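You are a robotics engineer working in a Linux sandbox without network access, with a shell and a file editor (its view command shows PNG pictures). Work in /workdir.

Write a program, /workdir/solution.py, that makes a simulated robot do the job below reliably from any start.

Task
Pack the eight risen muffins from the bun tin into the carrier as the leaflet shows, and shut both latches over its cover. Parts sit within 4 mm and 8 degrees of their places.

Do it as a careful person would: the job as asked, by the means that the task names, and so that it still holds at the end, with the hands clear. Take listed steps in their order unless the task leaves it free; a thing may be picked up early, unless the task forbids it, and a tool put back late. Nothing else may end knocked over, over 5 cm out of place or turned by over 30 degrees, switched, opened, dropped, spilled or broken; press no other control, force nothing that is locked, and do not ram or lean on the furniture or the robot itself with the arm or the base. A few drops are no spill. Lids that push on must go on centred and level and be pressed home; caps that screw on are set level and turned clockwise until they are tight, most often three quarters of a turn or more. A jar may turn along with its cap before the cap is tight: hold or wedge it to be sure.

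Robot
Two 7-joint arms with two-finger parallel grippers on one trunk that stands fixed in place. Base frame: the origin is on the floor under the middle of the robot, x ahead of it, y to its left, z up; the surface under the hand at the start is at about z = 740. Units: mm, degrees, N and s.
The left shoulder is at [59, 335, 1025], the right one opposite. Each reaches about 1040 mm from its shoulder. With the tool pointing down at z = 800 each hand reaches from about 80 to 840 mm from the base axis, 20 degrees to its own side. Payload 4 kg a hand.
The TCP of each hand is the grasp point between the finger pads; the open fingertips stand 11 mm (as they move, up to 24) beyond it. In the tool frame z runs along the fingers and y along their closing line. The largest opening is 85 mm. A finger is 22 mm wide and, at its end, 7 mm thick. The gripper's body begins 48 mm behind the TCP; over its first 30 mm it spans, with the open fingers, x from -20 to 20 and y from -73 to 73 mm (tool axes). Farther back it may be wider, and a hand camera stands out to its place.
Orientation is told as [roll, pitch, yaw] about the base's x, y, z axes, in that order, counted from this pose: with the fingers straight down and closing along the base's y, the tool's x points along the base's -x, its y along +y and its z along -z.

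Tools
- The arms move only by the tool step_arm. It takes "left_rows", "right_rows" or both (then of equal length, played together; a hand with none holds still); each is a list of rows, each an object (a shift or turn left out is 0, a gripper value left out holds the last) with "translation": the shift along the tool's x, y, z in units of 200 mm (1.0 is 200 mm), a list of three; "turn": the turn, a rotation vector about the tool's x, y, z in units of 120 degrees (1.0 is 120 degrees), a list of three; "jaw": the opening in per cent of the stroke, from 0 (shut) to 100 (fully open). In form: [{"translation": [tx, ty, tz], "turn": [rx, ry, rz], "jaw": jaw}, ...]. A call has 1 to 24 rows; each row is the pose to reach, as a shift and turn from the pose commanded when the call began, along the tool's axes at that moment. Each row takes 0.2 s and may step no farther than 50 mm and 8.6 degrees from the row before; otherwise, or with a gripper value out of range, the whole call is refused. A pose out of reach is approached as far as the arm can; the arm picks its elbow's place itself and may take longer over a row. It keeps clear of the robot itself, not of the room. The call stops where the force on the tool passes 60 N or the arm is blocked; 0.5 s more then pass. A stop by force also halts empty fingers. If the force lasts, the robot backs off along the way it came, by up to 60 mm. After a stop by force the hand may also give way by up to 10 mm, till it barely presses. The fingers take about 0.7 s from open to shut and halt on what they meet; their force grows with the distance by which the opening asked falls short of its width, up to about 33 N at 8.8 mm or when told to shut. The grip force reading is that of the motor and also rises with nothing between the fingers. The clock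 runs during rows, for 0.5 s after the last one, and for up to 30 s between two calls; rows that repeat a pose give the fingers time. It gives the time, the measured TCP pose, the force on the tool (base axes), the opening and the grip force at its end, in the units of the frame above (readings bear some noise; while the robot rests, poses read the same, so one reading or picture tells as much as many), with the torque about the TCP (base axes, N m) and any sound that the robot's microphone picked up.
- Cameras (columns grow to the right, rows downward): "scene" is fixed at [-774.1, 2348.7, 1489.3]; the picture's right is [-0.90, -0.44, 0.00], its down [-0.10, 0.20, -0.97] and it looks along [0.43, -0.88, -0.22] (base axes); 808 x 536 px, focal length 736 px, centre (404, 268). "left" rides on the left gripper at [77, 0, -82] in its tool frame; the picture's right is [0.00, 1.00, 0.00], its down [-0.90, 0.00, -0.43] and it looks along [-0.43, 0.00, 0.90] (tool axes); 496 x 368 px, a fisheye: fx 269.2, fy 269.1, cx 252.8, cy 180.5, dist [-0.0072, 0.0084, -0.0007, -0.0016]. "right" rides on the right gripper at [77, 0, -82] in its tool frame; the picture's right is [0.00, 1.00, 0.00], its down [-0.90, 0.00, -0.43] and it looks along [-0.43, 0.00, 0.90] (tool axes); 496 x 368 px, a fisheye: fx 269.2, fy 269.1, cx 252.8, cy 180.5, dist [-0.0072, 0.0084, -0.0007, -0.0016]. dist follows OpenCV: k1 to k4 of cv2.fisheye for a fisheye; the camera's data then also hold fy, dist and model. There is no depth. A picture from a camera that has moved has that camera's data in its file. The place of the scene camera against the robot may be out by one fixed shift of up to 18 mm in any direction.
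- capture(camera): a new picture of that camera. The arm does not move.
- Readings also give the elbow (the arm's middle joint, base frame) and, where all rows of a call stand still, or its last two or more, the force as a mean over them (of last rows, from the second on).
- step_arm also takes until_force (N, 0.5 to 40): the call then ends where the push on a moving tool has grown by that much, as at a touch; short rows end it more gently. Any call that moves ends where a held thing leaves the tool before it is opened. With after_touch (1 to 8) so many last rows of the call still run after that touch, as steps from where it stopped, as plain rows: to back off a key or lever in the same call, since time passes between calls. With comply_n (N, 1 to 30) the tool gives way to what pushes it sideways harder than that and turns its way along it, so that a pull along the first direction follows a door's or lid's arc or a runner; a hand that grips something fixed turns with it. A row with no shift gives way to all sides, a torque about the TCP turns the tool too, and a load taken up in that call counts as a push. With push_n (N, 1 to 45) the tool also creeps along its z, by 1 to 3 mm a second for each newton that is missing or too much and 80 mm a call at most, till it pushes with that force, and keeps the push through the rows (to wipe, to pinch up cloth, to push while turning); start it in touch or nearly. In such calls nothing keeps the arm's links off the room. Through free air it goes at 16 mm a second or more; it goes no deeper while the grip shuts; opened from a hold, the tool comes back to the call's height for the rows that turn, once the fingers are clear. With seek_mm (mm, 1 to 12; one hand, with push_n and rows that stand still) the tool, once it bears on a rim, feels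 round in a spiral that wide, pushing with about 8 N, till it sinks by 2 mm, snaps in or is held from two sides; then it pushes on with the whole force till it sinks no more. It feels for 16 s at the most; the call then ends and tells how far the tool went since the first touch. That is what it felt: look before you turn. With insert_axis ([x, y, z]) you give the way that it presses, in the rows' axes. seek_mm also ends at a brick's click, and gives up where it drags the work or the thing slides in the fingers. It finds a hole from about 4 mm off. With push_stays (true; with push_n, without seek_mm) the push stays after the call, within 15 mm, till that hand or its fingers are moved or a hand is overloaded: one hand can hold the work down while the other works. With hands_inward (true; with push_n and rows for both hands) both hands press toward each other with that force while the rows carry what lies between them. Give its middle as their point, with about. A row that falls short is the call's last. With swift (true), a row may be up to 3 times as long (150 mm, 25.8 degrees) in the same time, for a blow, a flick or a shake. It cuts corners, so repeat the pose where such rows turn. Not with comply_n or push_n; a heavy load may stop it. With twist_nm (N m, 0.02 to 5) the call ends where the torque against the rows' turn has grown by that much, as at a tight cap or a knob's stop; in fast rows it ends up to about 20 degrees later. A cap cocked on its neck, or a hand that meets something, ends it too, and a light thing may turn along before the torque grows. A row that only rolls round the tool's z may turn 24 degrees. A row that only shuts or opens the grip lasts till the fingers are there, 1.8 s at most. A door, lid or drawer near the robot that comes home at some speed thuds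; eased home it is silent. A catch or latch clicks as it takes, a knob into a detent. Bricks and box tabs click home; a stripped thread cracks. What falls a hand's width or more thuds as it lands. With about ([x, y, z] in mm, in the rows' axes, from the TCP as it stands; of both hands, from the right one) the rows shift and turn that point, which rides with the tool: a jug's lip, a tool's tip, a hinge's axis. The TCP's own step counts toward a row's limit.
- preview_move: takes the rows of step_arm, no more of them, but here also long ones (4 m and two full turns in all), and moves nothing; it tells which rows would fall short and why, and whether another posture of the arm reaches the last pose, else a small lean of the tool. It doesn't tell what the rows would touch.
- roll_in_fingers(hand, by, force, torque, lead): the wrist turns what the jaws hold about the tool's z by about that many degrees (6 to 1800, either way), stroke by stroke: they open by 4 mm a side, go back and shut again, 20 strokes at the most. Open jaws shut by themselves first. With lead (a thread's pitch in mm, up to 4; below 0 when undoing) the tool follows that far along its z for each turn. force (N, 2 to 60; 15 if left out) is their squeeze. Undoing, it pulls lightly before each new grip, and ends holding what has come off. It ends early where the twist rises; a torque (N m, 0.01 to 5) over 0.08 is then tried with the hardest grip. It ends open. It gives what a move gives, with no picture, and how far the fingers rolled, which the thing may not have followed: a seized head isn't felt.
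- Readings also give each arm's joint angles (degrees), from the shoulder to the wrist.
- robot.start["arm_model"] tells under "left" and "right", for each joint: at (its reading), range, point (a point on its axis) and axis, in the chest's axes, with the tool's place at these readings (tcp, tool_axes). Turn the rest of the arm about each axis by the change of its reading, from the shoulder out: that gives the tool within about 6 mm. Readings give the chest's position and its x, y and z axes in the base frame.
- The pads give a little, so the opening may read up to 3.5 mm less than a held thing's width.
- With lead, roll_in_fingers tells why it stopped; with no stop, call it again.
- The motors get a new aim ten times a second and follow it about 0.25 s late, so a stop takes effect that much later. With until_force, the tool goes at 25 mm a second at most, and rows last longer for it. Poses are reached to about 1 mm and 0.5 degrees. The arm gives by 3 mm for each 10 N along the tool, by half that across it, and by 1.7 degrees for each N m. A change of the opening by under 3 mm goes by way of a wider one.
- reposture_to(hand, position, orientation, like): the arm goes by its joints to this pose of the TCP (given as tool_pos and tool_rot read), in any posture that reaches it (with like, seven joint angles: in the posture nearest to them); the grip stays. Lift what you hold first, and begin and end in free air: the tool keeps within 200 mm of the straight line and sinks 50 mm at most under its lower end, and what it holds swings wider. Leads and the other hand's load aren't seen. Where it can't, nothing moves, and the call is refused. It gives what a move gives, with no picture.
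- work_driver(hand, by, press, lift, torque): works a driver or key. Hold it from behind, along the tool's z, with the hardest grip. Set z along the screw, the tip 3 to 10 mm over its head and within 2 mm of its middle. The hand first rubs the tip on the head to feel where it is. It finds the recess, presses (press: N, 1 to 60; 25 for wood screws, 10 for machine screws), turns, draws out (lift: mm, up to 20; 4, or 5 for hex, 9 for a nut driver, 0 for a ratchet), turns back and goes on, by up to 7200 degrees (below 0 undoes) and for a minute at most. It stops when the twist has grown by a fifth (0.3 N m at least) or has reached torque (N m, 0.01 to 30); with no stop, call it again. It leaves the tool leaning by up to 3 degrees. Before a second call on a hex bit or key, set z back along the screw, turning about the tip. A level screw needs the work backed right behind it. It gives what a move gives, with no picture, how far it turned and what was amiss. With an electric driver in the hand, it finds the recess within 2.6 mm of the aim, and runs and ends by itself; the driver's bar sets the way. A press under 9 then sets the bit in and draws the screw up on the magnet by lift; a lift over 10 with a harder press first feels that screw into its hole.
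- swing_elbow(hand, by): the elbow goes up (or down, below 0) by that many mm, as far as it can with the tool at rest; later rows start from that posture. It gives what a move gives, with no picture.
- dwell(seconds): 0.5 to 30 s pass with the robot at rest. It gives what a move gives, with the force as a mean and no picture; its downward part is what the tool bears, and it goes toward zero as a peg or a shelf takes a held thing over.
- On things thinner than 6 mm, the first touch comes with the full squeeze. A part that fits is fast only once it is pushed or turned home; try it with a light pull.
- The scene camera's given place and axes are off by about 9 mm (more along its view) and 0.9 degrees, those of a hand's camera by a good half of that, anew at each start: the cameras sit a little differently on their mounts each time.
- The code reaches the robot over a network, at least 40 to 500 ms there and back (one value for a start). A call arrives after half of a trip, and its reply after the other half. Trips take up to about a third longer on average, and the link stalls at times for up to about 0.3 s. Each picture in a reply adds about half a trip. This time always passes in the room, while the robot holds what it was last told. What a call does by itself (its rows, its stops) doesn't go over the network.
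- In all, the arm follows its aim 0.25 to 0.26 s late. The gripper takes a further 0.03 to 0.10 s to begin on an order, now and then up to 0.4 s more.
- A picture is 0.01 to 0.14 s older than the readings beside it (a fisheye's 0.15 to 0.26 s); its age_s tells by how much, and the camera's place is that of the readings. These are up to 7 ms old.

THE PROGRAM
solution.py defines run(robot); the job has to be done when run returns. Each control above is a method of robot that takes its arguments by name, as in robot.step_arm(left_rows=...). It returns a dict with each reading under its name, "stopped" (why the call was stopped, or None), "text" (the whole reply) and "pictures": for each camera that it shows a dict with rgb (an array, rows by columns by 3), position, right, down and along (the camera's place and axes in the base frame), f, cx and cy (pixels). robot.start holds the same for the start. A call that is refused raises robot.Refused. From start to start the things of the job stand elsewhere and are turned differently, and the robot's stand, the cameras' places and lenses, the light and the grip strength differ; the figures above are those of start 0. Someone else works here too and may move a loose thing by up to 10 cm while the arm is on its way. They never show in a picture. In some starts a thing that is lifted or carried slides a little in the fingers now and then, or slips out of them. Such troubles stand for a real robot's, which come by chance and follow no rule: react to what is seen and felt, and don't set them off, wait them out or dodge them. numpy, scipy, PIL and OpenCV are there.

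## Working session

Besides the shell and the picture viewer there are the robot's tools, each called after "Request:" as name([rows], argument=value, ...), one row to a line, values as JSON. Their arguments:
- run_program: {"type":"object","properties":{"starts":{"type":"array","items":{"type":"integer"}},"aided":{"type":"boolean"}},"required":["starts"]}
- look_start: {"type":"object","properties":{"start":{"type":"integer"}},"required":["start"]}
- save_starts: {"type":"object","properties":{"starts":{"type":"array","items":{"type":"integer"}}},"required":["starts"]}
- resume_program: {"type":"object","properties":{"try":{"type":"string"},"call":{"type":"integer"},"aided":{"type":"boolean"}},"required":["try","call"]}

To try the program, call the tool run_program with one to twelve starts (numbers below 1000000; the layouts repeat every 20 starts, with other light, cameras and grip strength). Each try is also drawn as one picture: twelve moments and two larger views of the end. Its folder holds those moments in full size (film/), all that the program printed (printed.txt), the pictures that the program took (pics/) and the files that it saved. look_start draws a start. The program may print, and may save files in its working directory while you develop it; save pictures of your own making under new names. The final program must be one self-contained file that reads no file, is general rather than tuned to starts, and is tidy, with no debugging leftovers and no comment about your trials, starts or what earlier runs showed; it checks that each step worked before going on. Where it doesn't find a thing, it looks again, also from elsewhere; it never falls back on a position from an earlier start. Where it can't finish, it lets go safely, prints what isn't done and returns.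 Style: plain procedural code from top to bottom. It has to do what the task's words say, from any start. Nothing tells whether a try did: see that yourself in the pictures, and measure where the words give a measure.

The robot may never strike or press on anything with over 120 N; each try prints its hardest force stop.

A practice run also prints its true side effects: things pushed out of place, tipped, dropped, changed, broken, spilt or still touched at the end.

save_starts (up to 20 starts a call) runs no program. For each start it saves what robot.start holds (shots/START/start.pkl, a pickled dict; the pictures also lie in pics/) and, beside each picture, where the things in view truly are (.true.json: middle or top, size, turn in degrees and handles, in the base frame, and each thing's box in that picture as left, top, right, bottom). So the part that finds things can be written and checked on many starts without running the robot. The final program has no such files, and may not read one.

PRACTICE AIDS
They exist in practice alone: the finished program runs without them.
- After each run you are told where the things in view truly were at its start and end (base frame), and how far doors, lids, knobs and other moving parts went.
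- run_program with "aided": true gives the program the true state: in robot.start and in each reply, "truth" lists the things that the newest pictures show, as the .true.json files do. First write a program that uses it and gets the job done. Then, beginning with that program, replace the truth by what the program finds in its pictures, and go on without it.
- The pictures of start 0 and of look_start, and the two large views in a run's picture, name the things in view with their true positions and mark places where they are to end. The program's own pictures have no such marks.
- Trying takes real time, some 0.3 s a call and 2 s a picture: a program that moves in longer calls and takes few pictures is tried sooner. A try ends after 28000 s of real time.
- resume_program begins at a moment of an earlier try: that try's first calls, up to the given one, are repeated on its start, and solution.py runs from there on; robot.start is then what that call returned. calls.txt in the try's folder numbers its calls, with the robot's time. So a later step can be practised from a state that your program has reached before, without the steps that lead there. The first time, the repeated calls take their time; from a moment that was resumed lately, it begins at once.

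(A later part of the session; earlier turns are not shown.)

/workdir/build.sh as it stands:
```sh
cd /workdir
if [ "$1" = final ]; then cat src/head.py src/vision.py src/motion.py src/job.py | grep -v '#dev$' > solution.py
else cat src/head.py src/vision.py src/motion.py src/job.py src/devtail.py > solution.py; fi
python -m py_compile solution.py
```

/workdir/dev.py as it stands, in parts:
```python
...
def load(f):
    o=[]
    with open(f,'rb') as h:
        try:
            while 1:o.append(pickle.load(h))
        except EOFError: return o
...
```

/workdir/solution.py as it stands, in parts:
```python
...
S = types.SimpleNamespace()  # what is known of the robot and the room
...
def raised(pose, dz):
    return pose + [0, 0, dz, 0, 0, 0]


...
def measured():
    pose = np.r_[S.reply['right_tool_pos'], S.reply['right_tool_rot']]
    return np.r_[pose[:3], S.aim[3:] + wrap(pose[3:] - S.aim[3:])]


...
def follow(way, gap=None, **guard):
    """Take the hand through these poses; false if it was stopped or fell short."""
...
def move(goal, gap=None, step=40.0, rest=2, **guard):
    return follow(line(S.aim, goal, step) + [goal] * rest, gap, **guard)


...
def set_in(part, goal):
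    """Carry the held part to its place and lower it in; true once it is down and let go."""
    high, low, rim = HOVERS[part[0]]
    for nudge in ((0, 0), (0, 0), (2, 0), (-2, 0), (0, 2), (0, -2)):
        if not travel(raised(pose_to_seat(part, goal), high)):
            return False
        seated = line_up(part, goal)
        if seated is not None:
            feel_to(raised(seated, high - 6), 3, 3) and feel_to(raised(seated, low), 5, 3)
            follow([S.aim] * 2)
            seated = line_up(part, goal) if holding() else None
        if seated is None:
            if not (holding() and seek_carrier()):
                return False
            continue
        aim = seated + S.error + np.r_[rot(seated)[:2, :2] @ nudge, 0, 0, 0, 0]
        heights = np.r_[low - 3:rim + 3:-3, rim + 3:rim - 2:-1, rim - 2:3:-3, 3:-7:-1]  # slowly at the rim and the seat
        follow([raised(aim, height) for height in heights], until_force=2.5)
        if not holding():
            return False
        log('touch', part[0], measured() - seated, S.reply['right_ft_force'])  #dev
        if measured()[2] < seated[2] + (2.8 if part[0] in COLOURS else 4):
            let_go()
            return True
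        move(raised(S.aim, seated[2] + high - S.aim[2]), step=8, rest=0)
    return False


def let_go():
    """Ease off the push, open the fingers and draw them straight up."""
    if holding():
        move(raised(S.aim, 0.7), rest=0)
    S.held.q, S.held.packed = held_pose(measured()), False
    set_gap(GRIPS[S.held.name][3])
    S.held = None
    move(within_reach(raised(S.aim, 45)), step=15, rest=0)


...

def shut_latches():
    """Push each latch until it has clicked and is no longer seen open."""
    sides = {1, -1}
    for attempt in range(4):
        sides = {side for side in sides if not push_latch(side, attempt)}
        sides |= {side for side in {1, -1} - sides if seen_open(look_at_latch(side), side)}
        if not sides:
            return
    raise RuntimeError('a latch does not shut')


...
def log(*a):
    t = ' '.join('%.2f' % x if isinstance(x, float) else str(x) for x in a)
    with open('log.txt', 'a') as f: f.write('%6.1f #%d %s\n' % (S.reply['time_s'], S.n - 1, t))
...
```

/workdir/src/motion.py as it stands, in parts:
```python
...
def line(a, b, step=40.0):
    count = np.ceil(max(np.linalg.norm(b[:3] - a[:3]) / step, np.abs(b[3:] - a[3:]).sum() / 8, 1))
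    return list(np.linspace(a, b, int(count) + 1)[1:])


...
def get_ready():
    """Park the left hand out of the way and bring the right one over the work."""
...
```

View /workdir/v/a.png

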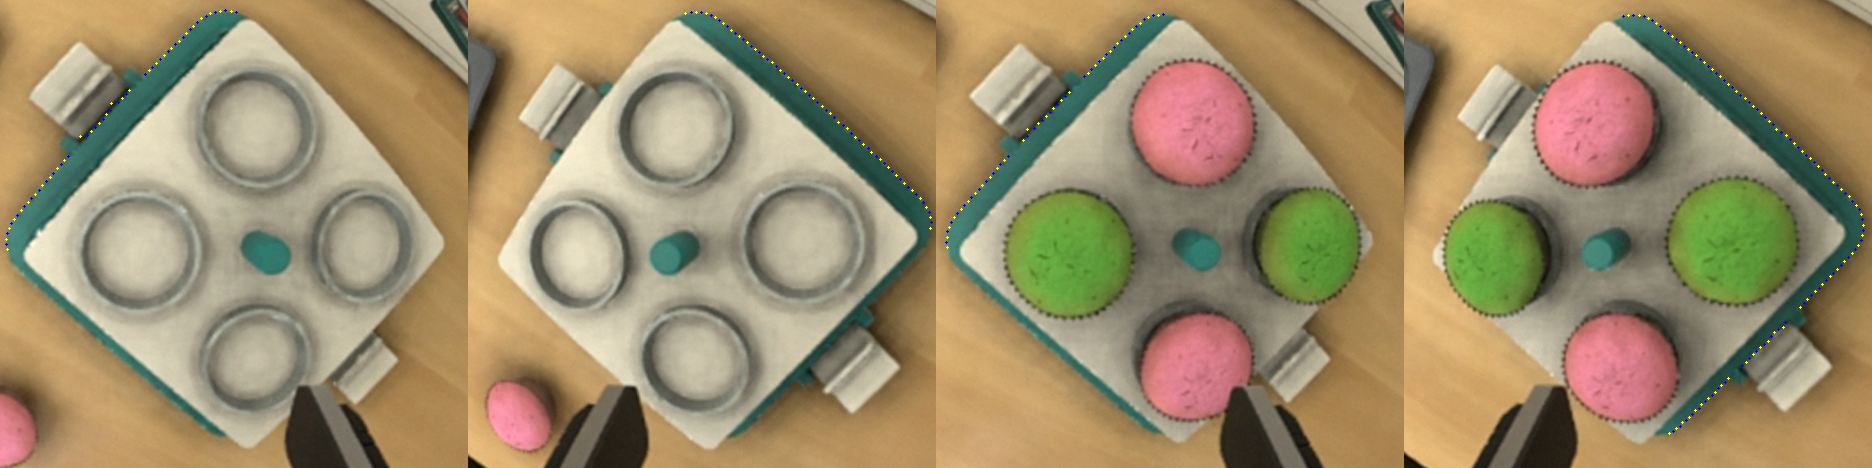

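```bash
cd /workdir && sh build.sh && python - <<'EOF'
s=open('solution.py').read()
old="        follow([raised(aim, height) for height in heights], until_force=2.5)\n"
new='''        log('  hover', S.error[:3], (measured() - seated)[:3])
        if follow([raised(aim, height) for height in heights if height > 1.5], until_force=2.5):
            log('  near', (measured() - seated)[:3], (S.aim - measured())[:3])
            follow([raised(aim, height) for height in heights if height < 1.5], until_force=2.5)
            log('  text', S.reply['text'][:200].replace('\\n', ' '))
'''
assert old in s
s=s.replace(old,new)
s=s.replace("    S.held = None\n    move(within","    log('  opened', (S.aim - measured())[:3], measured()[:3])\n    S.held = None\n    move(within")
s=s.replace("log('touch', part[0], measured() - seated, S.reply['right_ft_force'])","log('touch', part[0], measured() - seated, S.reply['right_ft_force'], measured()[:3])")
s=s.replace("        shut_latches()\n","")
open('solution.py','w').write(s)
EOF
```

```text
(no output)
```

Request:
run_program(starts=[113], aided=true)

```text
start 113: the program ran to its end; ended at 464 s after 274 calls; force stops 0; side effects: none; picture: runs/022_start113/film.png
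truly, at the start (base frame, mm): carrier base middle [443.0, -123.0, 751.0], turned -103.0 degrees; flat deck middle [300.0, -363.0, 756.0], turned -89.0 degrees; legged deck middle [505.0, -403.0, 779.0], turned -10.0 degrees; small red muffin middle [297.0, 165.0, 759.0], turned -35.0 degrees; small yellow muffin middle [278.0, 20.0, 756.0], turned -89.0 degrees; small red muffin middle [577.0, 202.0, 756.0], turned 4.0 degrees; small yellow muffin middle [530.0, 58.0, 756.0], turned -55.0 degrees; small green muffin middle [352.0, 336.0, 756.0], turned 178.0 degrees; small pink muffin middle [271.0, -57.0, 756.0], turned 172.0 degrees; small green muffin middle [370.0, 92.0, 759.0], turned 125.0 degrees; small pink muffin middle [529.0, 325.0, 756.0], turned -152.0 degrees; carrier cover middle [375.0, -637.0, 801.0], turned -108.0 degrees; carrier leaflet middle [713.0, -194.0, 873.0], turned -89.0 degrees; carrier right latch middle [418.0, -234.0, 755.0], turned to 65.0 degrees (shut 0.0, open 65.0); carrier left latch middle [469.0, -11.0, 755.0], turned to 65.0 degrees (shut 0.0, open 65.0); sunken muffin middle [370.0, 165.0, 755.0], turned 12.0 degrees
truly, at the end (base frame, mm): carrier base middle [443.0, -123.0, 751.0], turned -103.0 degrees; flat deck middle [443.0, -123.0, 760.0], turned -13.0 degrees; legged deck middle [443.0, -123.0, 786.0], turned 77.0 degrees; small red muffin middle [413.0, -76.0, 763.0], turned -48.0 degrees; small yellow muffin middle [490.0, -93.0, 763.0], turned -132.0 degrees; small red muffin middle [474.0, -170.0, 763.0], turned -24.0 degrees; small yellow muffin middle [396.0, -152.0, 763.0], turned -52.0 degrees; small green muffin middle [473.0, -169.0, 812.0], turned 135.0 degrees; small pink muffin middle [396.0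, -152.0, 812.0], turned 143.0 degrees; small green muffin middle [413.0, -75.0, 812.0], turned 96.0 degrees; small pink muffin middle [491.0, -92.0, 812.0], turned 180.0 degrees; carrier cover middle [444.0, -124.0, 817.0], turned -103.0 degrees; carrier right latch middle [418.0, -234.0, 755.0], turned to 65.0 degrees (shut 0.0, open 65.0); carrier leaflet middle [713.0, -194.0, 873.0], turned -89.0 degrees; carrier left latch middle [469.0, -11.0, 755.0], turned to 65.0 degrees (shut 0.0, open 65.0); folded blue t-shirt middle [542.0, 571.0, 771.0], turned -89.0 degrees
truly, parts that move: carrier right latch turns from 0 (shut) to 65 (open) degrees: 65 at the start, 65 to 65 on the way, 65 at the end; carrier left latch turns from 0 (shut) to 65 (open) degrees: 65 at the start, 65 to 65 on the way, 65 at the end
Done: the muffins are packed and both latches are shut.
```

```bash
cd /workdir && grep -E "hover|near|touch|opened|track legged" runs/022_start113/log.txt | cut -c1-130; grep text runs/022_start113/log.txt | head -2
```

```text
  99.7 #13   hover [-0.4  0.1 -0.7] [-0.1  0.1 28.3]
 104.2 #13 touch flat deck [-0.5  0.6  0.6 -0.1  0.   0.1] [-0.5, 0.1, -1.4] [ 443.  -121.7  781.3]
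 106.8 #13   opened [-0.2  0.9  1.4] [ 443.3 -123.   781.4]
 138.4 #19   hover [1.2 0.2 1.4] [ 1.   1.9 16.7]
 141.3 #19   near [ 1.1 -0.1  2.5] [0.1 0.4 0.9]
 142.8 #19 touch yellow [-0.3  0.7  0.2  0.1 -0.1 -0.3] [0.5, -0.3, 0.3] [ 396.3 -151.4  782. ]
 145.2 #19   opened [-0.1 -0.6 -0.2] [ 397.9 -151.2  782.9]
 166.6 #23   hover [ 0.1  0.4 -0.3] [ 0.5 -0.9 15.2]
 169.5 #23   near [0.6 0.  1.3] [-0.5  0.4  0.4]
 170.9 #23 touch yellow [ 1.1  0.4  0.1  0.1 -0.2 -0.2] [0.6, 0.4, 0.9] [492.8 -92.3 778.4]
 173.3 #23   opened [-0.3 -0.5  0.6] [492.1 -91.8 778.5]
 196.2 #27   hover [0.3 0.9 0.7] [-1.5 -1.1 17.6]
 199.3 #27   near [1.2 0.9 2.7] [-0.9  0.  -0. ]
 201.0 #27 touch red [ 0.9  0.8  0.6 -0.2 -0.1  0. ] [-0.1, 1.0, 0.4] [413.6 -74.5 781.8]
 203.4 #27   opened [-0.6  0.1 -0. ] [413.6 -74.5 782.5]
 227.5 #31   hover [1.1 1.5 0.8] [ 0.8 -0.9 18. ]
 230.4 #31   near [1.5 2.7 2.8] [-0.4 -1.3 -0. ]
 232.0 #31 touch red [ 0.8  1.9  0.2  0.1  0.2 -0.2] [-0.2, 0.5, 0.1] [ 470.7 -171.   780.6]
 234.4 #31   opened [-0.2 -0.5 -0.3] [ 471.2 -171.   781.6]
 266.7 #37   hover [-0.6 -0.7  0.4] [-0.3  0.6 26.3]
 270.2 #37   near [-2.  -0.3  2.9] [ 1.4 -0.4 -0.5]
 272.1 #37 touch legged deck [-0.4  0.6 -0.2  0.  -0.3  0. ] [-1.1, -0.4, 0.2] [ 442.8 -123.7  831.1]
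 274.7 #37   opened [-1.1 -0.6  0.4] [ 443.7 -124.4  831.4]
 301.6 #42 track legged deck [-0.   0.3  0. ] 0.91
 306.1 #43 track legged deck [-0.2 -0.2  0. ] 0.95
 306.1 #43   hover [0.3 0.  1. ] [ 1.9  0.7 17.8]
 309.1 #43   near [-0.6  0.3  2.8] [ 0.9 -0.2  0.2]
 310.7 #43 touch pink [ 0.3 -0.5 -0.3 -0.4  0.2  0. ] [-0.5, 0.1, 0.2] [ 395.9 -153.3  830.5]
 313.1 #43   opened [ 0.8 -0.3 -0.4] [ 395.1 -152.4  831.6]
 333.6 #46 track legged deck [ 0.6  0.4 -0. ] 0.91
 338.2 #47 track legged deck [-0.2 -0.4  0. ] 0.93
 338.2 #47   hover [ 0.2  0.3 -0.5] [ 0.   2.  17.4]
 341.1 #47   near [-0.2  0.4  1.8] [ 0.4 -0.2 -0.3]
 342.5 #47 touch pink [-0.2  0.7 -0.4  0.4  0.1  0.1] [-0.8, 0.4, -0.1] [489.4 -93.6 831.2]
 344.9 #47   opened [ 0.5 -0.3 -0.2] [489.3 -93.8 832.1]
 363.4 #50 track legged deck [-0.2  1.4  0. ] 0.85
 367.8 #51 track legged deck [-0.2 -0.4  0. ] 0.77
 367.8 #51   hover [ 0.8 -0.   0.3] [ 1.2  0.3 19.7]
 370.7 #51   near [0.2 0.1 1.2] [ 0.6 -0.1  1.1]
 372.3 #51 touch green [-0.2 -0.3 -0.3  0.   0.1  0. ] [0.0, 0.3, 1.6] [413.  -74.4 831.1]
 374.7 #51   opened [ 1.   0.7 -0.7] [413.  -74.8 832.5]
 396.6 #54 track legged deck [-0.1  0.2 -0. ] 0.97
 401.1 #55 track legged deck [-0.2  0.   0.1] 0.95
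 401.1 #55   hover [1.  0.3 0.5] [ 0.9  1.5 16.3]
 404.0 #55   near [ 0.2 -0.   2.3] [0.8 0.3 0.2]
 405.5 #55 touch green [ 0.8  0.5 -0.7  0.1 -0.  -0.1] [0.5, 0.2, 0.2] [ 474.4 -168.9  828.4]
 407.9 #55   opened [-0.4 -0.2 -0.5] [ 475.  -168.9  829.6]
 418.6 #57 track legged deck [0.5 0.1 0.2] 0.98
 440.0 #60 track legged deck [-0.4  0.1 -0. ] 0.90
 446.3 #61 track legged deck [0.3 0.2 0.1] 0.79
 446.3 #61   hover [ 0.2 -0.2 -1.1] [-1.4  1.5 21.2]
 449.4 #61   near [0.4 0.  0.3] [-0.2 -0.2  0.6]
 450.7 #61 touch cover [ 0.5  0.   0.1 -0.1  0.  -0.2] [-0.8, -0.2, 0.4] [ 444.2 -120.8  888. ]
 453.2 #61   opened [-0.4 -0.1  0.1] [ 444.3 -120.9  888.6]
 461.9 #63 track legged deck [ 0.  -0.  -0.1] 0.82
 142.8 #19   text time_s: 142.8 left_tool_pos: [257.6, 560.5, 1078.2] left_tool_rot: [-0.1, 0.2, 90.2] left_ft_force: [-0.3, -0.3, -0.2] left_torque: [0.01, 0.0, 0.03] left_finger_gap: 85.5 left_gripper_force: 0.0 left
 170.9 #23   text time_s: 170.9 left_tool_pos: [257.6, 560.6, 1078.2] left_tool_rot: [-0.1, 0.2, 90.2] left_ft_force: [0.9, 0.2, 0.3] left_torque: [0.03, 0.01, -0.04] left_finger_gap: 85.5 left_gripper_force: 0.0 left_
```

```bash
cd /workdir && cat src/head.py src/vision.py src/motion.py src/job.py src/devtail.py > solution.py && cat >> solution.py <<'EOF'
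def run(robot):
    S.robot, S.reply = robot, robot.start
    S.mount, S.error = np.zeros(6), np.zeros(6)
    S.gain, S.things, S.held, S.aim = None, [], None, None
    get_ready(); rng = np.random.default_rng(1); R = []
    for k in range(14):
        p = np.array([rng.uniform(350, 520), rng.uniform(-280, -100), 960, 0, rng.choice([0, 0, 10, 20]), rng.uniform(-240, -60)])
        e = []
        def rec(): e.append((S.aim - measured())[:3])
        follow(line(S.aim, p, 33) + [p] * 2); rec()
        follow(line(S.aim, raised(p, -6), 3), until_force=3); rec()
        follow(line(S.aim, raised(p, -31), 5), until_force=3); rec()
        follow([S.aim] * 2); rec()
        follow([raised(p, -48 + h) for h in (14, 11, 10, 9, 8, 7, 6, 3, 2)], until_force=3); rec()
        follow([S.aim] * 2); rec()
        follow([S.aim] * 5); rec()
        d = np.r_[e[-1], 0, 0, 0]; follow([S.aim + d] * 2); e.append(e[-1] * 0 + (S.aim - d - measured())[:3])
        follow([S.aim] * 3, 60); e.append((S.aim - d - measured())[:3])
        follow([S.aim] * 3, 85)
        R.append(e)
    np.save('err.npy', R)
EOF
```

```text
(no output)
```

Request:
run_program(starts=[113,109,82], aided=true)

```text
start 113: the program ran to its end; ended at 233 s after 142 calls; force stops 0; side effects: none; picture: runs/023_start113/film.png
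truly, at the start (base frame, mm): carrier base middle [443.0, -123.0, 751.0], turned -103.0 degrees; flat deck middle [300.0, -363.0, 756.0], turned -89.0 degrees; legged deck middle [505.0, -403.0, 779.0], turned -10.0 degrees; small red muffin middle [297.0, 165.0, 759.0], turned -35.0 degrees; small yellow muffin middle [278.0, 20.0, 756.0], turned -89.0 degrees; small red muffin middle [577.0, 202.0, 756.0], turned 4.0 degrees; small yellow muffin middle [530.0, 58.0, 756.0], turned -55.0 degrees; small green muffin middle [352.0, 336.0, 756.0], turned 178.0 degrees; small pink muffin middle [271.0, -57.0, 756.0], turned 172.0 degrees; small green muffin middle [370.0, 92.0, 759.0], turned 125.0 degrees; small pink muffin middle [529.0, 325.0, 756.0], turned -152.0 degrees; carrier cover middle [375.0, -637.0, 801.0], turned -108.0 degrees; carrier leaflet middle [713.0, -194.0, 873.0], turned -89.0 degrees; carrier right latch middle [418.0, -234.0, 755.0], turned to 65.0 degrees (shut 0.0, open 65.0); carrier left latch middle [469.0, -11.0, 755.0], turned to 65.0 degrees (shut 0.0, open 65.0); sunken muffin middle [370.0, 165.0, 755.0], turned 12.0 degrees
truly, at the end (base frame, mm): carrier base middle [443.0, -123.0, 751.0], turned -103.0 degrees; flat deck middle [300.0, -363.0, 756.0], turned -89.0 degrees; legged deck middle [505.0, -403.0, 779.0], turned -10.0 degrees; small red muffin middle [297.0, 165.0, 759.0], turned -35.0 degrees; small yellow muffin middle [278.0, 20.0, 756.0], turned -89.0 degrees; small red muffin middle [577.0, 202.0, 756.0], turned 4.0 degrees; small yellow muffin middle [530.0, 58.0, 756.0], turned -55.0 degrees; small green muffin middle [352.0, 336.0, 756.0], turned 178.0 degrees; small pink muffin middle [271.0, -57.0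, 756.0], turned 172.0 degrees; small green muffin middle [370.0, 92.0, 759.0], turned 125.0 degrees; small pink muffin middle [529.0, 325.0, 756.0], turned -152.0 degrees; carrier cover middle [375.0, -637.0, 801.0], turned -108.0 degrees; carrier right latch middle [418.0, -234.0, 755.0], turned to 65.0 degrees (shut 0.0, open 65.0); carrier left latch middle [469.0, -11.0, 755.0], turned to 65.0 degrees (shut 0.0, open 65.0); carrier leaflet middle [713.0, -194.0, 873.0], turned -89.0 degrees; sunken muffin middle [370.0, 165.0, 755.0], turned 12.0 degrees
truly, parts that move: carrier right latch turns from 0 (shut) to 65 (open) degrees: 65 at the start, 65 to 65 on the way, 65 at the end; carrier left latch turns from 0 (shut) to 65 (open) degrees: 65 at the start, 65 to 65 on the way, 65 at the end

start 109: the program ran to its end; ended at 217 s after 142 calls; force stops 0; side effects: none; picture: runs/023_start109/film.png
truly, at the start (base frame, mm): carrier base middle [462.0, -164.0, 751.0], turned -98.0 degrees; flat deck middle [290.0, -395.0, 756.0], turned -87.0 degrees; legged deck middle [502.0, -384.0, 779.0], turned -93.0 degrees; small red muffin middle [297.0, 115.0, 759.0], turned -35.0 degrees; small yellow muffin middle [354.0, 313.0, 756.0], turned -89.0 degrees; small red muffin middle [297.0, -83.0, 756.0], turned 73.0 degrees; small yellow muffin middle [530.0, 67.0, 756.0], turned 86.0 degrees; small green muffin middle [297.0, 188.0, 759.0], turned -7.0 degrees; small pink muffin middle [249.0, 282.0, 756.0], turned -23.0 degrees; small green muffin middle [370.0, 42.0, 759.0], turned 125.0 degrees; small pink muffin middle [543.0, 167.0, 756.0], turned -160.0 degrees; carrier cover middle [415.0, -593.0, 801.0], turned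 -177.0 degrees; sunken muffin middle [370.0, 115.0, 755.0], turned 12.0 degrees; bun tin middle [370.0, 115.0, 748.0], turned -90.0 degrees; carrier left latch middle [477.0, -51.0, 755.0], turned to 65.0 degrees (shut 0.0, open 65.0); carrier right latch middle [447.0, -278.0, 755.0], turned to 65.0 degrees (shut 0.0, open 65.0)
truly, at the end (base frame, mm): carrier base middle [462.0, -164.0, 751.0], turned -98.0 degrees; flat deck middle [290.0, -395.0, 756.0], turned -87.0 degrees; legged deck middle [502.0, -384.0, 779.0], turned -93.0 degrees; small red muffin middle [297.0, 115.0, 759.0], turned -35.0 degrees; small yellow muffin middle [354.0, 313.0, 756.0], turned -89.0 degrees; small red muffin middle [297.0, -83.0, 756.0], turned 73.0 degrees; small yellow muffin middle [530.0, 67.0, 756.0], turned 86.0 degrees; small green muffin middle [297.0, 188.0, 759.0], turned -7.0 degrees; small pink muffin middle [249.0, 282.0, 756.0], turned -23.0 degrees; small green muffin middle [370.0, 42.0, 759.0], turned 125.0 degrees; small pink muffin middle [543.0, 167.0, 756.0], turned -160.0 degrees; carrier cover middle [415.0, -593.0, 801.0], turned -177.0 degrees; carrier left latch middle [477.0, -51.0, 755.0], turned to 65.0 degrees (shut 0.0, open 65.0); carrier right latch middle [447.0, -278.0, 755.0], turned to 65.0 degrees (shut 0.0, open 65.0); carrier leaflet middle [695.0, -64.0, 873.0], turned -89.0 degrees; sunken muffin middle [370.0, 115.0, 755.0], turned 12.0 degrees
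truly, parts that move: carrier left latch turns from 0 (shut) to 65 (open) degrees: 65 at the start, 65 to 65 on the way, 65 at the end; carrier right latch turns from 0 (shut) to 65 (open) degrees: 65 at the start, 65 to 65 on the way, 65 at the end

start 82: the program ran to its end; ended at 242 s after 142 calls; force stops 0; side effects: none; picture: runs/023_start82/film.png
truly, at the start (base frame, mm): carrier base middle [468.0, -202.0, 751.0], turned -110.0 degrees; flat deck middle [335.0, -457.0, 756.0], turned -93.0 degrees; legged deck middle [525.0, -433.0, 779.0], turned -91.0 degrees; small red muffin middle [347.0, 65.0, 759.0], turned -35.0 degrees; small yellow muffin middle [590.0, 17.0, 756.0], turned -66.0 degrees; small red muffin middle [562.0, 100.0, 756.0], turned -176.0 degrees; small yellow muffin middle [633.0, 213.0, 756.0], turned 50.0 degrees; small green muffin middle [347.0, 138.0, 759.0], turned -7.0 degrees; small pink muffin middle [347.0, -8.0, 759.0], turned 78.0 degrees; small green muffin middle [420.0, -8.0, 759.0], turned 125.0 degrees; small pink muffin middle [445.0, 247.0, 756.0], turned 117.0 degrees; carrier cover middle [433.0, -679.0, 801.0], turned -1.0 degrees; sunken muffin middle [420.0, 65.0, 755.0], turned 12.0 degrees; bun tin middle [420.0, 65.0, 748.0], turned -90.0 degrees; carrier right latch middle [429.0, -310.0, 755.0], turned to 65.0 degrees (shut 0.0, open 65.0); carrier left latch middle [508.0, -94.0, 755.0], turned to 65.0 degrees (shut 0.0, open 65.0)
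truly, at the end (base frame, mm): carrier base middle [468.0, -202.0, 751.0], turned -110.0 degrees; flat deck middle [335.0, -457.0, 756.0], turned -93.0 degrees; legged deck middle [525.0, -433.0, 779.0], turned -91.0 degrees; small red muffin middle [347.0, 65.0, 759.0], turned -35.0 degrees; small yellow muffin middle [590.0, 17.0, 756.0], turned -66.0 degrees; small red muffin middle [562.0, 100.0, 756.0], turned -176.0 degrees; small yellow muffin middle [633.0, 213.0, 756.0], turned 50.0 degrees; small green muffin middle [347.0, 138.0, 759.0], turned -7.0 degrees; small pink muffin middle [347.0, -8.0, 759.0], turned 78.0 degrees; small green muffin middle [420.0, -8.0, 759.0], turned 125.0 degrees; small pink muffin middle [445.0, 247.0, 756.0], turned 117.0 degrees; carrier cover middle [433.0, -679.0, 801.0], turned -1.0 degrees; carrier left latch middle [508.0, -94.0, 755.0], turned to 65.0 degrees (shut 0.0, open 65.0); carrier right latch middle [429.0, -310.0, 755.0], turned to 65.0 degrees (shut 0.0, open 65.0); sunken muffin middle [420.0, 65.0, 755.0], turned 12.0 degrees; bun tin middle [420.0, 65.0, 748.0], turned -90.0 degrees
truly, parts that move: carrier right latch turns from 0 (shut) to 65 (open) degrees: 65 at the start, 65 to 65 on the way, 65 at the end; carrier left latch turns from 0 (shut) to 65 (open) degrees: 65 at the start, 65 to 65 on the way, 65 at the end
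```

```bash
cd /workdir && python - <<'EOF'
import numpy as np,glob
np.set_printoptions(precision=2,suppress=True,linewidth=200)
for f in sorted(glob.glob('runs/023*/err.npy')):
    R=np.load(f); print(f,'mean',R[:,:7].mean((0,1)),'rms xy by stage',np.sqrt((R[...,:2]**2).mean((0,2))))
    print(' corr to next',np.array([np.corrcoef(R[:,i,:2].ravel(),R[:,i+1,:2].ravel())[0,1] for i in range(8)]),'3->4',np.corrcoef(R[:,3,:2].ravel(),R[:,4,:2].ravel())[0,1].round(2),'0->4',np.corrcoef(R[:,0,:2].ravel(),R[:,4,:2].ravel())[0,1].round(2))
    print(R[:3,:,0])
EOF
```

```text
runs/023_start109/err.npy mean [ 0.19  0.   -0.06] rms xy by stage [0.44 0.38 0.34 0.29 0.37 0.32 0.33 0.35 0.33]
 corr to next [ 0.57  0.39  0.95  0.18  0.97  0.99 -0.31  0.8 ] 3->4 0.18 0->4 0.32
[[ 0.11 -0.19  0.41  0.21 -0.29 -0.29 -0.29 -0.29 -0.09]
 [ 0.51  0.01  0.61  0.31 -0.19 -0.19 -0.19 -0.19 -0.09]
 [-0.24  0.06 -0.34 -0.44 -0.24 -0.14 -0.24 -0.24  0.46]]
runs/023_start113/err.npy mean [-0.03  0.25  0.14] rms xy by stage [1.15 0.75 0.59 0.6  0.55 0.54 0.53 0.55 0.5 ]
 corr to next [ 0.62  0.21  0.95 -0.05  0.99  1.   -0.27  0.87] 3->4 -0.05 0->4 -0.2
[[ 0.31  0.01  0.71  0.41 -0.29 -0.29 -0.29  0.41  0.31]
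 [ 1.31  1.21  0.31  0.11 -0.49 -0.49 -0.49  0.31  0.21]
 [ 0.86  0.86  0.26  0.36  0.16  0.16  0.16  0.16  0.16]]
runs/023_start82/err.npy mean [ 0.31  0.14 -0.27] rms xy by stage [0.82 0.63 0.6  0.56 0.41 0.39 0.39 0.4  0.41]
 corr to next [ 0.67  0.31  0.96  0.29  0.97  0.99 -0.2   0.84] 3->4 0.29 0->4 0.18
[[-0.99  0.11  1.01  1.11  0.01  0.01  0.01  0.81  0.81]
 [ 0.51  0.51 -0.19 -0.09  0.21  0.21  0.21 -0.59 -0.59]
 [ 0.46  0.76 -0.14 -0.14  0.16  0.16  0.16 -0.64 -0.64]]
```

```bash
cd /workdir && cat build.sh && wc -l src/*.py && cat src/head.py src/motion.py
```

```text
cd /workdir
if [ "$1" = final ]; then cat src/head.py src/vision.py src/motion.py src/job.py | grep -v '#dev$' > solution.py
else cat src/head.py src/vision.py src/motion.py src/job.py src/devtail.py > solution.py; fi
python -m py_compile solution.py
   41 src/collect.py
   32 src/devtail.py
   88 src/head.py
   26 src/inject.py
  566 src/job.py
  211 src/motion.py
   25 src/rp.py
  243 src/vision.py
 1232 total
"""Pack eight risen muffins into the two-deck carrier, put its cover on and shut both latches.

The right hand does all the work and finds everything with its own camera.
A tool pose is (x, y, z, roll, pitch, yaw). The pose of a thing is the middle of its foot,
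its yaw, and its tilts about x and y. Millimetres and degrees throughout.
"""
import itertools
import types

import cv2
import numpy as np
from scipy.optimize import least_squares
from scipy.spatial.transform import Rotation

TABLE = 740.0
UP = np.array([0.0, 0.0, 1.0])
SHOULDER = np.array([59.0, -335.0, 1025.0])
CAMERA = np.array([77.0, 0.0, -82.0])
COLOURS = ('yellow', 'red', 'pink', 'green')
DECKS = {'flat deck': 3.5, 'legged deck': 50.0}  # height of the plate

S = types.SimpleNamespace()  # what is known of the robot and the room


# ---------------------------------------------------------------- geometry

def wrap(angle, period=360.0):
    return (angle + period / 2) % period - period / 2


def raised(pose, dz):
    return pose + [0, 0, dz, 0, 0, 0]


def rot(pose):
    """Axes of the tool at a tool pose, as columns."""
    return Rotation.from_euler('xyz', pose[3:], degrees=True).as_matrix() * [-1, 1, -1]


def turned(q):
    """Axes of a thing at its pose, as columns."""
    return cv2.Rodrigues(np.radians([q[4], q[5], 0.0]))[0] @ cv2.Rodrigues(np.radians([0.0, 0.0, q[3]]))[0]


def put(points, q):
    return np.asarray(points) @ turned(q).T + q[:3]


def frame(place, axes):
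    return np.block([[axes, place[:3, None]], [np.zeros(3), 1]])


def thing_pose(matrix):
    normal = matrix[:3, 2]
    tilt = np.cross(UP, normal) / np.sinc(np.arccos(min(normal[2], 1)) / np.pi)
    level = cv2.Rodrigues(tilt)[0].T @ matrix[:3, :3]
    return np.r_[matrix[:3, 3], np.degrees([np.arctan2(level[1, 0], level[0, 0]), *tilt[:2]])]


def tool_pose(matrix, near):
    """The tool pose of a frame, its yaw counted within half a turn of a nearby pose."""
    angles = Rotation.from_matrix(matrix[:3, :3] * [-1, 1, -1]).as_euler('xyz', degrees=True)
    return np.r_[matrix[:3, 3], near[3:] + wrap(angles - near[3:])]


def around(q, distance):
    return q[0] - distance, q[0] + distance, q[1] - distance, q[1] + distance


def apart(a, b):
    return np.hypot(a[0] - b[0], a[1] - b[1])


def slab(half_u, half_v, corner, *heights):
    a = np.radians([90 * k + d for k in range(4) for d in (0.01, 22.5, 45, 67.5, 89.99)])
    u = np.sign(np.cos(a)) * (half_u - corner) + corner * np.cos(a)
    v = np.sign(np.sin(a)) * (half_v - corner) + corner * np.sin(a)
    return np.vstack([np.c_[u, v, np.full(len(a), z)] for z in heights])


def lathe(*profile):
    a = np.radians(np.arange(0, 360, 10))
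    return np.vstack([np.c_[r * np.cos(a), r * np.sin(a), np.full(len(a), z)] for r, z in profile])


def fingertip(gap):
    """How far the fingertips stand beyond the TCP."""
    return np.interp(gap, [0, 13, 34, 53, 59, 85], [23.9, 24.3, 23.1, 20.3, 19.2, 10.9])


# ---------------------------------------------------------------- reach and room

SOLIDS = {  # upright blocks: half length, half width, the radius that rounds them out, height
    'base': [(75, 75, 20, 23), (131, 22, 0, 22)], 'tin': [(114, 114, 0, 16)], 'leaflet': [(100, 212, 0, 268)],
    'flat deck': [(78, 78, 0, 12), (0, 0, 8, 32)], 'legged deck': [(78, 78, 0, 58), (0, 0, 8, 78)],
    'cover': [(94, 94, 0, 90), (47, 8, 0, 122)],
    **dict.fromkeys(COLOURS + ('sunken',), [(0, 0, 27, 26), (0, 0, 20, 33)])}
NEAR, FAR = 272.0, 702.0  # how far the wrist can be from the shoulder


def wrist(pose):
    return pose[:3] - 309.5 * rot(pose)[:, 2] - SHOULDER


def bearing(vector):
    return np.degrees(np.arctan2(vector[1], vector[0]))


def winding(pose):
    """About where the last joint stands at this pose."""
    return 150 + pose[5] - bearing(wrist(pose))


def reachable(pose, twist=140):
    return NEAR <= np.linalg.norm(wrist(pose)) <= FAR and abs(winding(pose)) < twist


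def within_reach(pose):
    """The pose, shifted toward or away from the shoulder as far as the arm needs."""
    w = wrist(pose)
    out = np.hypot(w[0], w[1])
    allowed = np.clip(out, np.sqrt(max(NEAR ** 2 - w[2] ** 2, 190 ** 2)), np.sqrt(FAR ** 2 - w[2] ** 2))
    return pose + np.r_[w[:2] * (allowed / out - 1), 0, 0, 0, 0]


def hand_balls(gap):
    """The hand as balls (x, y, z, radius) in the tool frame."""
    end = fingertip(gap)
    balls = [(0, 0, -100, 42), (0, 0, -155, 45), (0, 0, -230, 48), (0, 0, -310, 55), (77, 0, -98, 22), (50, 0, -115, 25)]
    for side in (-1, 1):
        balls += [(x, side * (gap / 2 + 3.5), end - z, 3.5) for x in (-7.5, 7.5) for z in (3.5, 16, 30)]
        balls += [(0, side * (gap / 2 + 11), end - 50, 14), (0, side * (gap / 4 + 33), -62, 20)]
    return np.array(balls, float)


def outside(a, b):
    return np.hypot(np.maximum(a, 0), np.maximum(b, 0)) + np.minimum(np.maximum(a, b), 0)


def clearance(poses, balls, things):
    """For each tool pose (rows), how far the balls stay from each of the things (columns)."""
    points = np.array([pose[:3] + balls[:, :3] @ rot(pose).T for pose in poses])
    gaps = []
    for thing in things:
        u, v, z = np.moveaxis((points - thing.q[:3]) @ turned(thing.q), -1, 0)
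        if thing.name == 'leaflet':  # it leans back from its front edge
            u = u - 0.5 * z - 100
        blocks = [outside(outside(np.abs(u) - a, np.abs(v) - b) - r, z - top) for a, b, r, top in SOLIDS[thing.name]]
        gaps.append((np.min(blocks, 0) - balls[:, 3]).min(1))
    return np.array(gaps).reshape(-1, len(poses)).T


def crowding(poses, gap, things):
    """A cost for each tool pose that grows as the hand comes close to things."""
    wanted = np.array([30 if thing.name == 'leaflet' else 12 for thing in things])
    return np.sum(np.maximum(1 - clearance(poses, hand_balls(gap), things) / wanted, 0) ** 2, 1) * 4


# ---------------------------------------------------------------- moving

def measured():
    pose = np.r_[S.reply['right_tool_pos'], S.reply['right_tool_rot']]
    return np.r_[pose[:3], S.aim[3:] + wrap(pose[3:] - S.aim[3:])]


def line(a, b, step=40.0):
    count = np.ceil(max(np.linalg.norm(b[:3] - a[:3]) / step, np.abs(b[3:] - a[3:]).sum() / 8, 1))
    return list(np.linspace(a, b, int(count) + 1)[1:])


def rows_for(start, way, **more):
    axes = rot(start)
    return [{'translation': (axes.T @ (pose - start)[:3] / 200).tolist(),
             'turn': (Rotation.from_matrix(axes.T @ rot(pose)).as_rotvec(degrees=True) / 120).tolist(), **more}
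            for pose in way]


def follow(way, gap=None, **guard):
    """Take the hand through these poses; false if it was stopped or fell short."""
    jaw = {} if gap is None else {'jaw': gap / 0.85}
    while way:
        start, part, way = S.aim, way[:24], way[24:]
        S.reply = S.robot.step_arm(right_rows=rows_for(start, part, **jaw), **guard)
        S.aim = part[-1]
        if S.reply['stopped'] or 'out of reach' in S.reply['text']:
            if 'as much as was asked' not in S.reply['text']: log('stop', S.reply['stopped'] or 'out of reach', measured(), S.reply['right_joint angles'])  #dev
            path = np.vstack([np.linspace(a, b, 20) for a, b in zip([start] + part, part)])
            misses = np.linalg.norm(path[:, :3] - S.reply['right_tool_pos'], axis=1)
            S.aim = path[misses.argmin()]
            if misses.min() > 4:
                S.aim = measured()
            return False
        S.error += min(0.3 + np.linalg.norm((S.aim - start)[:3]) / 150, 1) * (S.aim - measured() - S.error)
    return True


def move(goal, gap=None, step=40.0, rest=2, **guard):
    return follow(line(S.aim, goal, step) + [goal] * rest, gap, **guard)


def set_gap(gap):
    return follow([S.aim] * 3, gap)


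def feel_to(goal, step, force):
    """Go gently to a pose, making up for what the arm is off by now; false if something was touched."""
    return follow(line(S.aim, goal + S.error, step), until_force=force)


def straighten(pose):
    """Bring the arm to this pose, near where it is, in an easy posture with the elbow up."""
    easy = np.array([bearing(wrist(pose)) - 30, 30, -40, 90, 20, 65, winding(pose)])
    before = np.r_[S.reply['right_joint angles'], S.reply['time_s']]  #dev
    S.reply = S.robot.reposture_to(hand='right', position=pose[:3].tolist(), orientation=wrap(pose[3:]).tolist(),
                                   like=easy.tolist())
    if S.reply['time_s'] - before[7] > 4: log('straighten', before.round(), np.r_[S.reply['right_joint angles'], S.reply['time_s']].round())  #dev
    S.aim = pose
    S.error = pose - measured()


def hand_and_load():
    """The hand as it is now, and the foot of what it holds, as balls in the tool frame."""
    balls = hand_balls(S.reply['right_finger_gap'])
    if not S.held:
        return balls
    a, b, r, _ = SOLIDS[S.held.name][0]
    foot = np.array([(u, v, 0, 1) for u in np.linspace(-a - r, a + r, 7) for v in np.linspace(-b - r, b + r, 7)])
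    return np.vstack([balls, foot @ S.grasp.T * [1, 1, 1, 0]])


def in_free_air(pose):
    """The pose, raised as far as the hand and its load need to stay well away from everything."""
    while pose[2] < 1130 and np.any(clearance([within_reach(pose)], hand_and_load(), S.things) < 25):
        pose = raised(pose, 10)
    return pose


def route(goal):
    """Up, across and down to the goal, just high enough for the hand and its load to clear everything."""
    balls = hand_and_load()
    height = max(S.aim[2], goal[2], 0 if S.held else 905)
    while True:
        start, end = raised(S.aim, height - S.aim[2]), raised(goal, height - goal[2])
        across = [within_reach(pose) for pose in [start] + line(start, end, 33)]
        if height > 1130 or np.all(clearance(across, balls, S.things) > 14):
            break
        height += 8
    stops = [S.aim] + [within_reach(pose) for pose in line(S.aim, start, 25)] + across
    stops += [within_reach(pose) for pose in line(end, goal, 25)]
    return [pose for a, b in zip(stops, stops[1:]) for pose in line(a, b, 45)]


def travel(goal, gap=None):
    """Go to a pose over everything that stands in the way; false if the load was lost."""
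    for _ in range(3):
        way = route(goal)
        arrived = follow(way + way[-1:] * (2 if S.held else 0), gap)
        if S.held and not holding():
            return False
        if not arrived:
            move(within_reach(raised(S.aim, 40)))
        if not (arrived and S.held):
            straighten(within_reach(S.aim))
        if arrived:
            return True
    raise RuntimeError('the arm cannot get through')


def holding():
    return S.reply['right_finger_gap'] > (50.3 if S.held.name in COLOURS else 10)


def look():
    return make_view(S.robot.capture(camera='right')['pictures']['right'], measured(), S.reply['right_finger_gap'])


def look_from(place, pitch, yaw):
    """Take a picture with the camera at about this place."""
    pose = np.array([*place, 0.0, pitch, yaw])
    pose[:3] -= rot(pose) @ CAMERA
    travel(in_free_air(pose), 85)
    return look()


def get_ready():
    """Park the left hand out of the way and bring the right one over the work."""
    poses = {}
    for hand, side in (('left', -1), ('right', 1)):
        pose = np.r_[S.reply[hand + '_tool_pos'], S.reply[hand + '_tool_rot']]
        heading = bearing(pose[:3] * [1, side, 1] - SHOULDER)
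        pose[5] += side * 360 * round((S.reply[hand + '_joint angles'][6] - 165 + heading - side * pose[5]) / 360)
        poses[hand] = pose
    way = [poses['left']] + line(poses['left'], np.array([260, 560, 1080, 0, 0, np.clip(poses['left'][5], 90, 300)]))
    for i in range(0, len(way) - 1, 21):
        S.reply = S.robot.step_arm(left_rows=rows_for(way[i], way[i + 1:i + 22]))
    if np.linalg.norm(S.reply['left_tool_pos'] - way[-1][:3]) > 60:
        raise RuntimeError('the left hand cannot be parked')
    S.aim = poses['right']
    move(np.array([430, -200, 1060, 0, 10, np.clip(S.aim[5], -280, -60)]), 85, rest=0)
```

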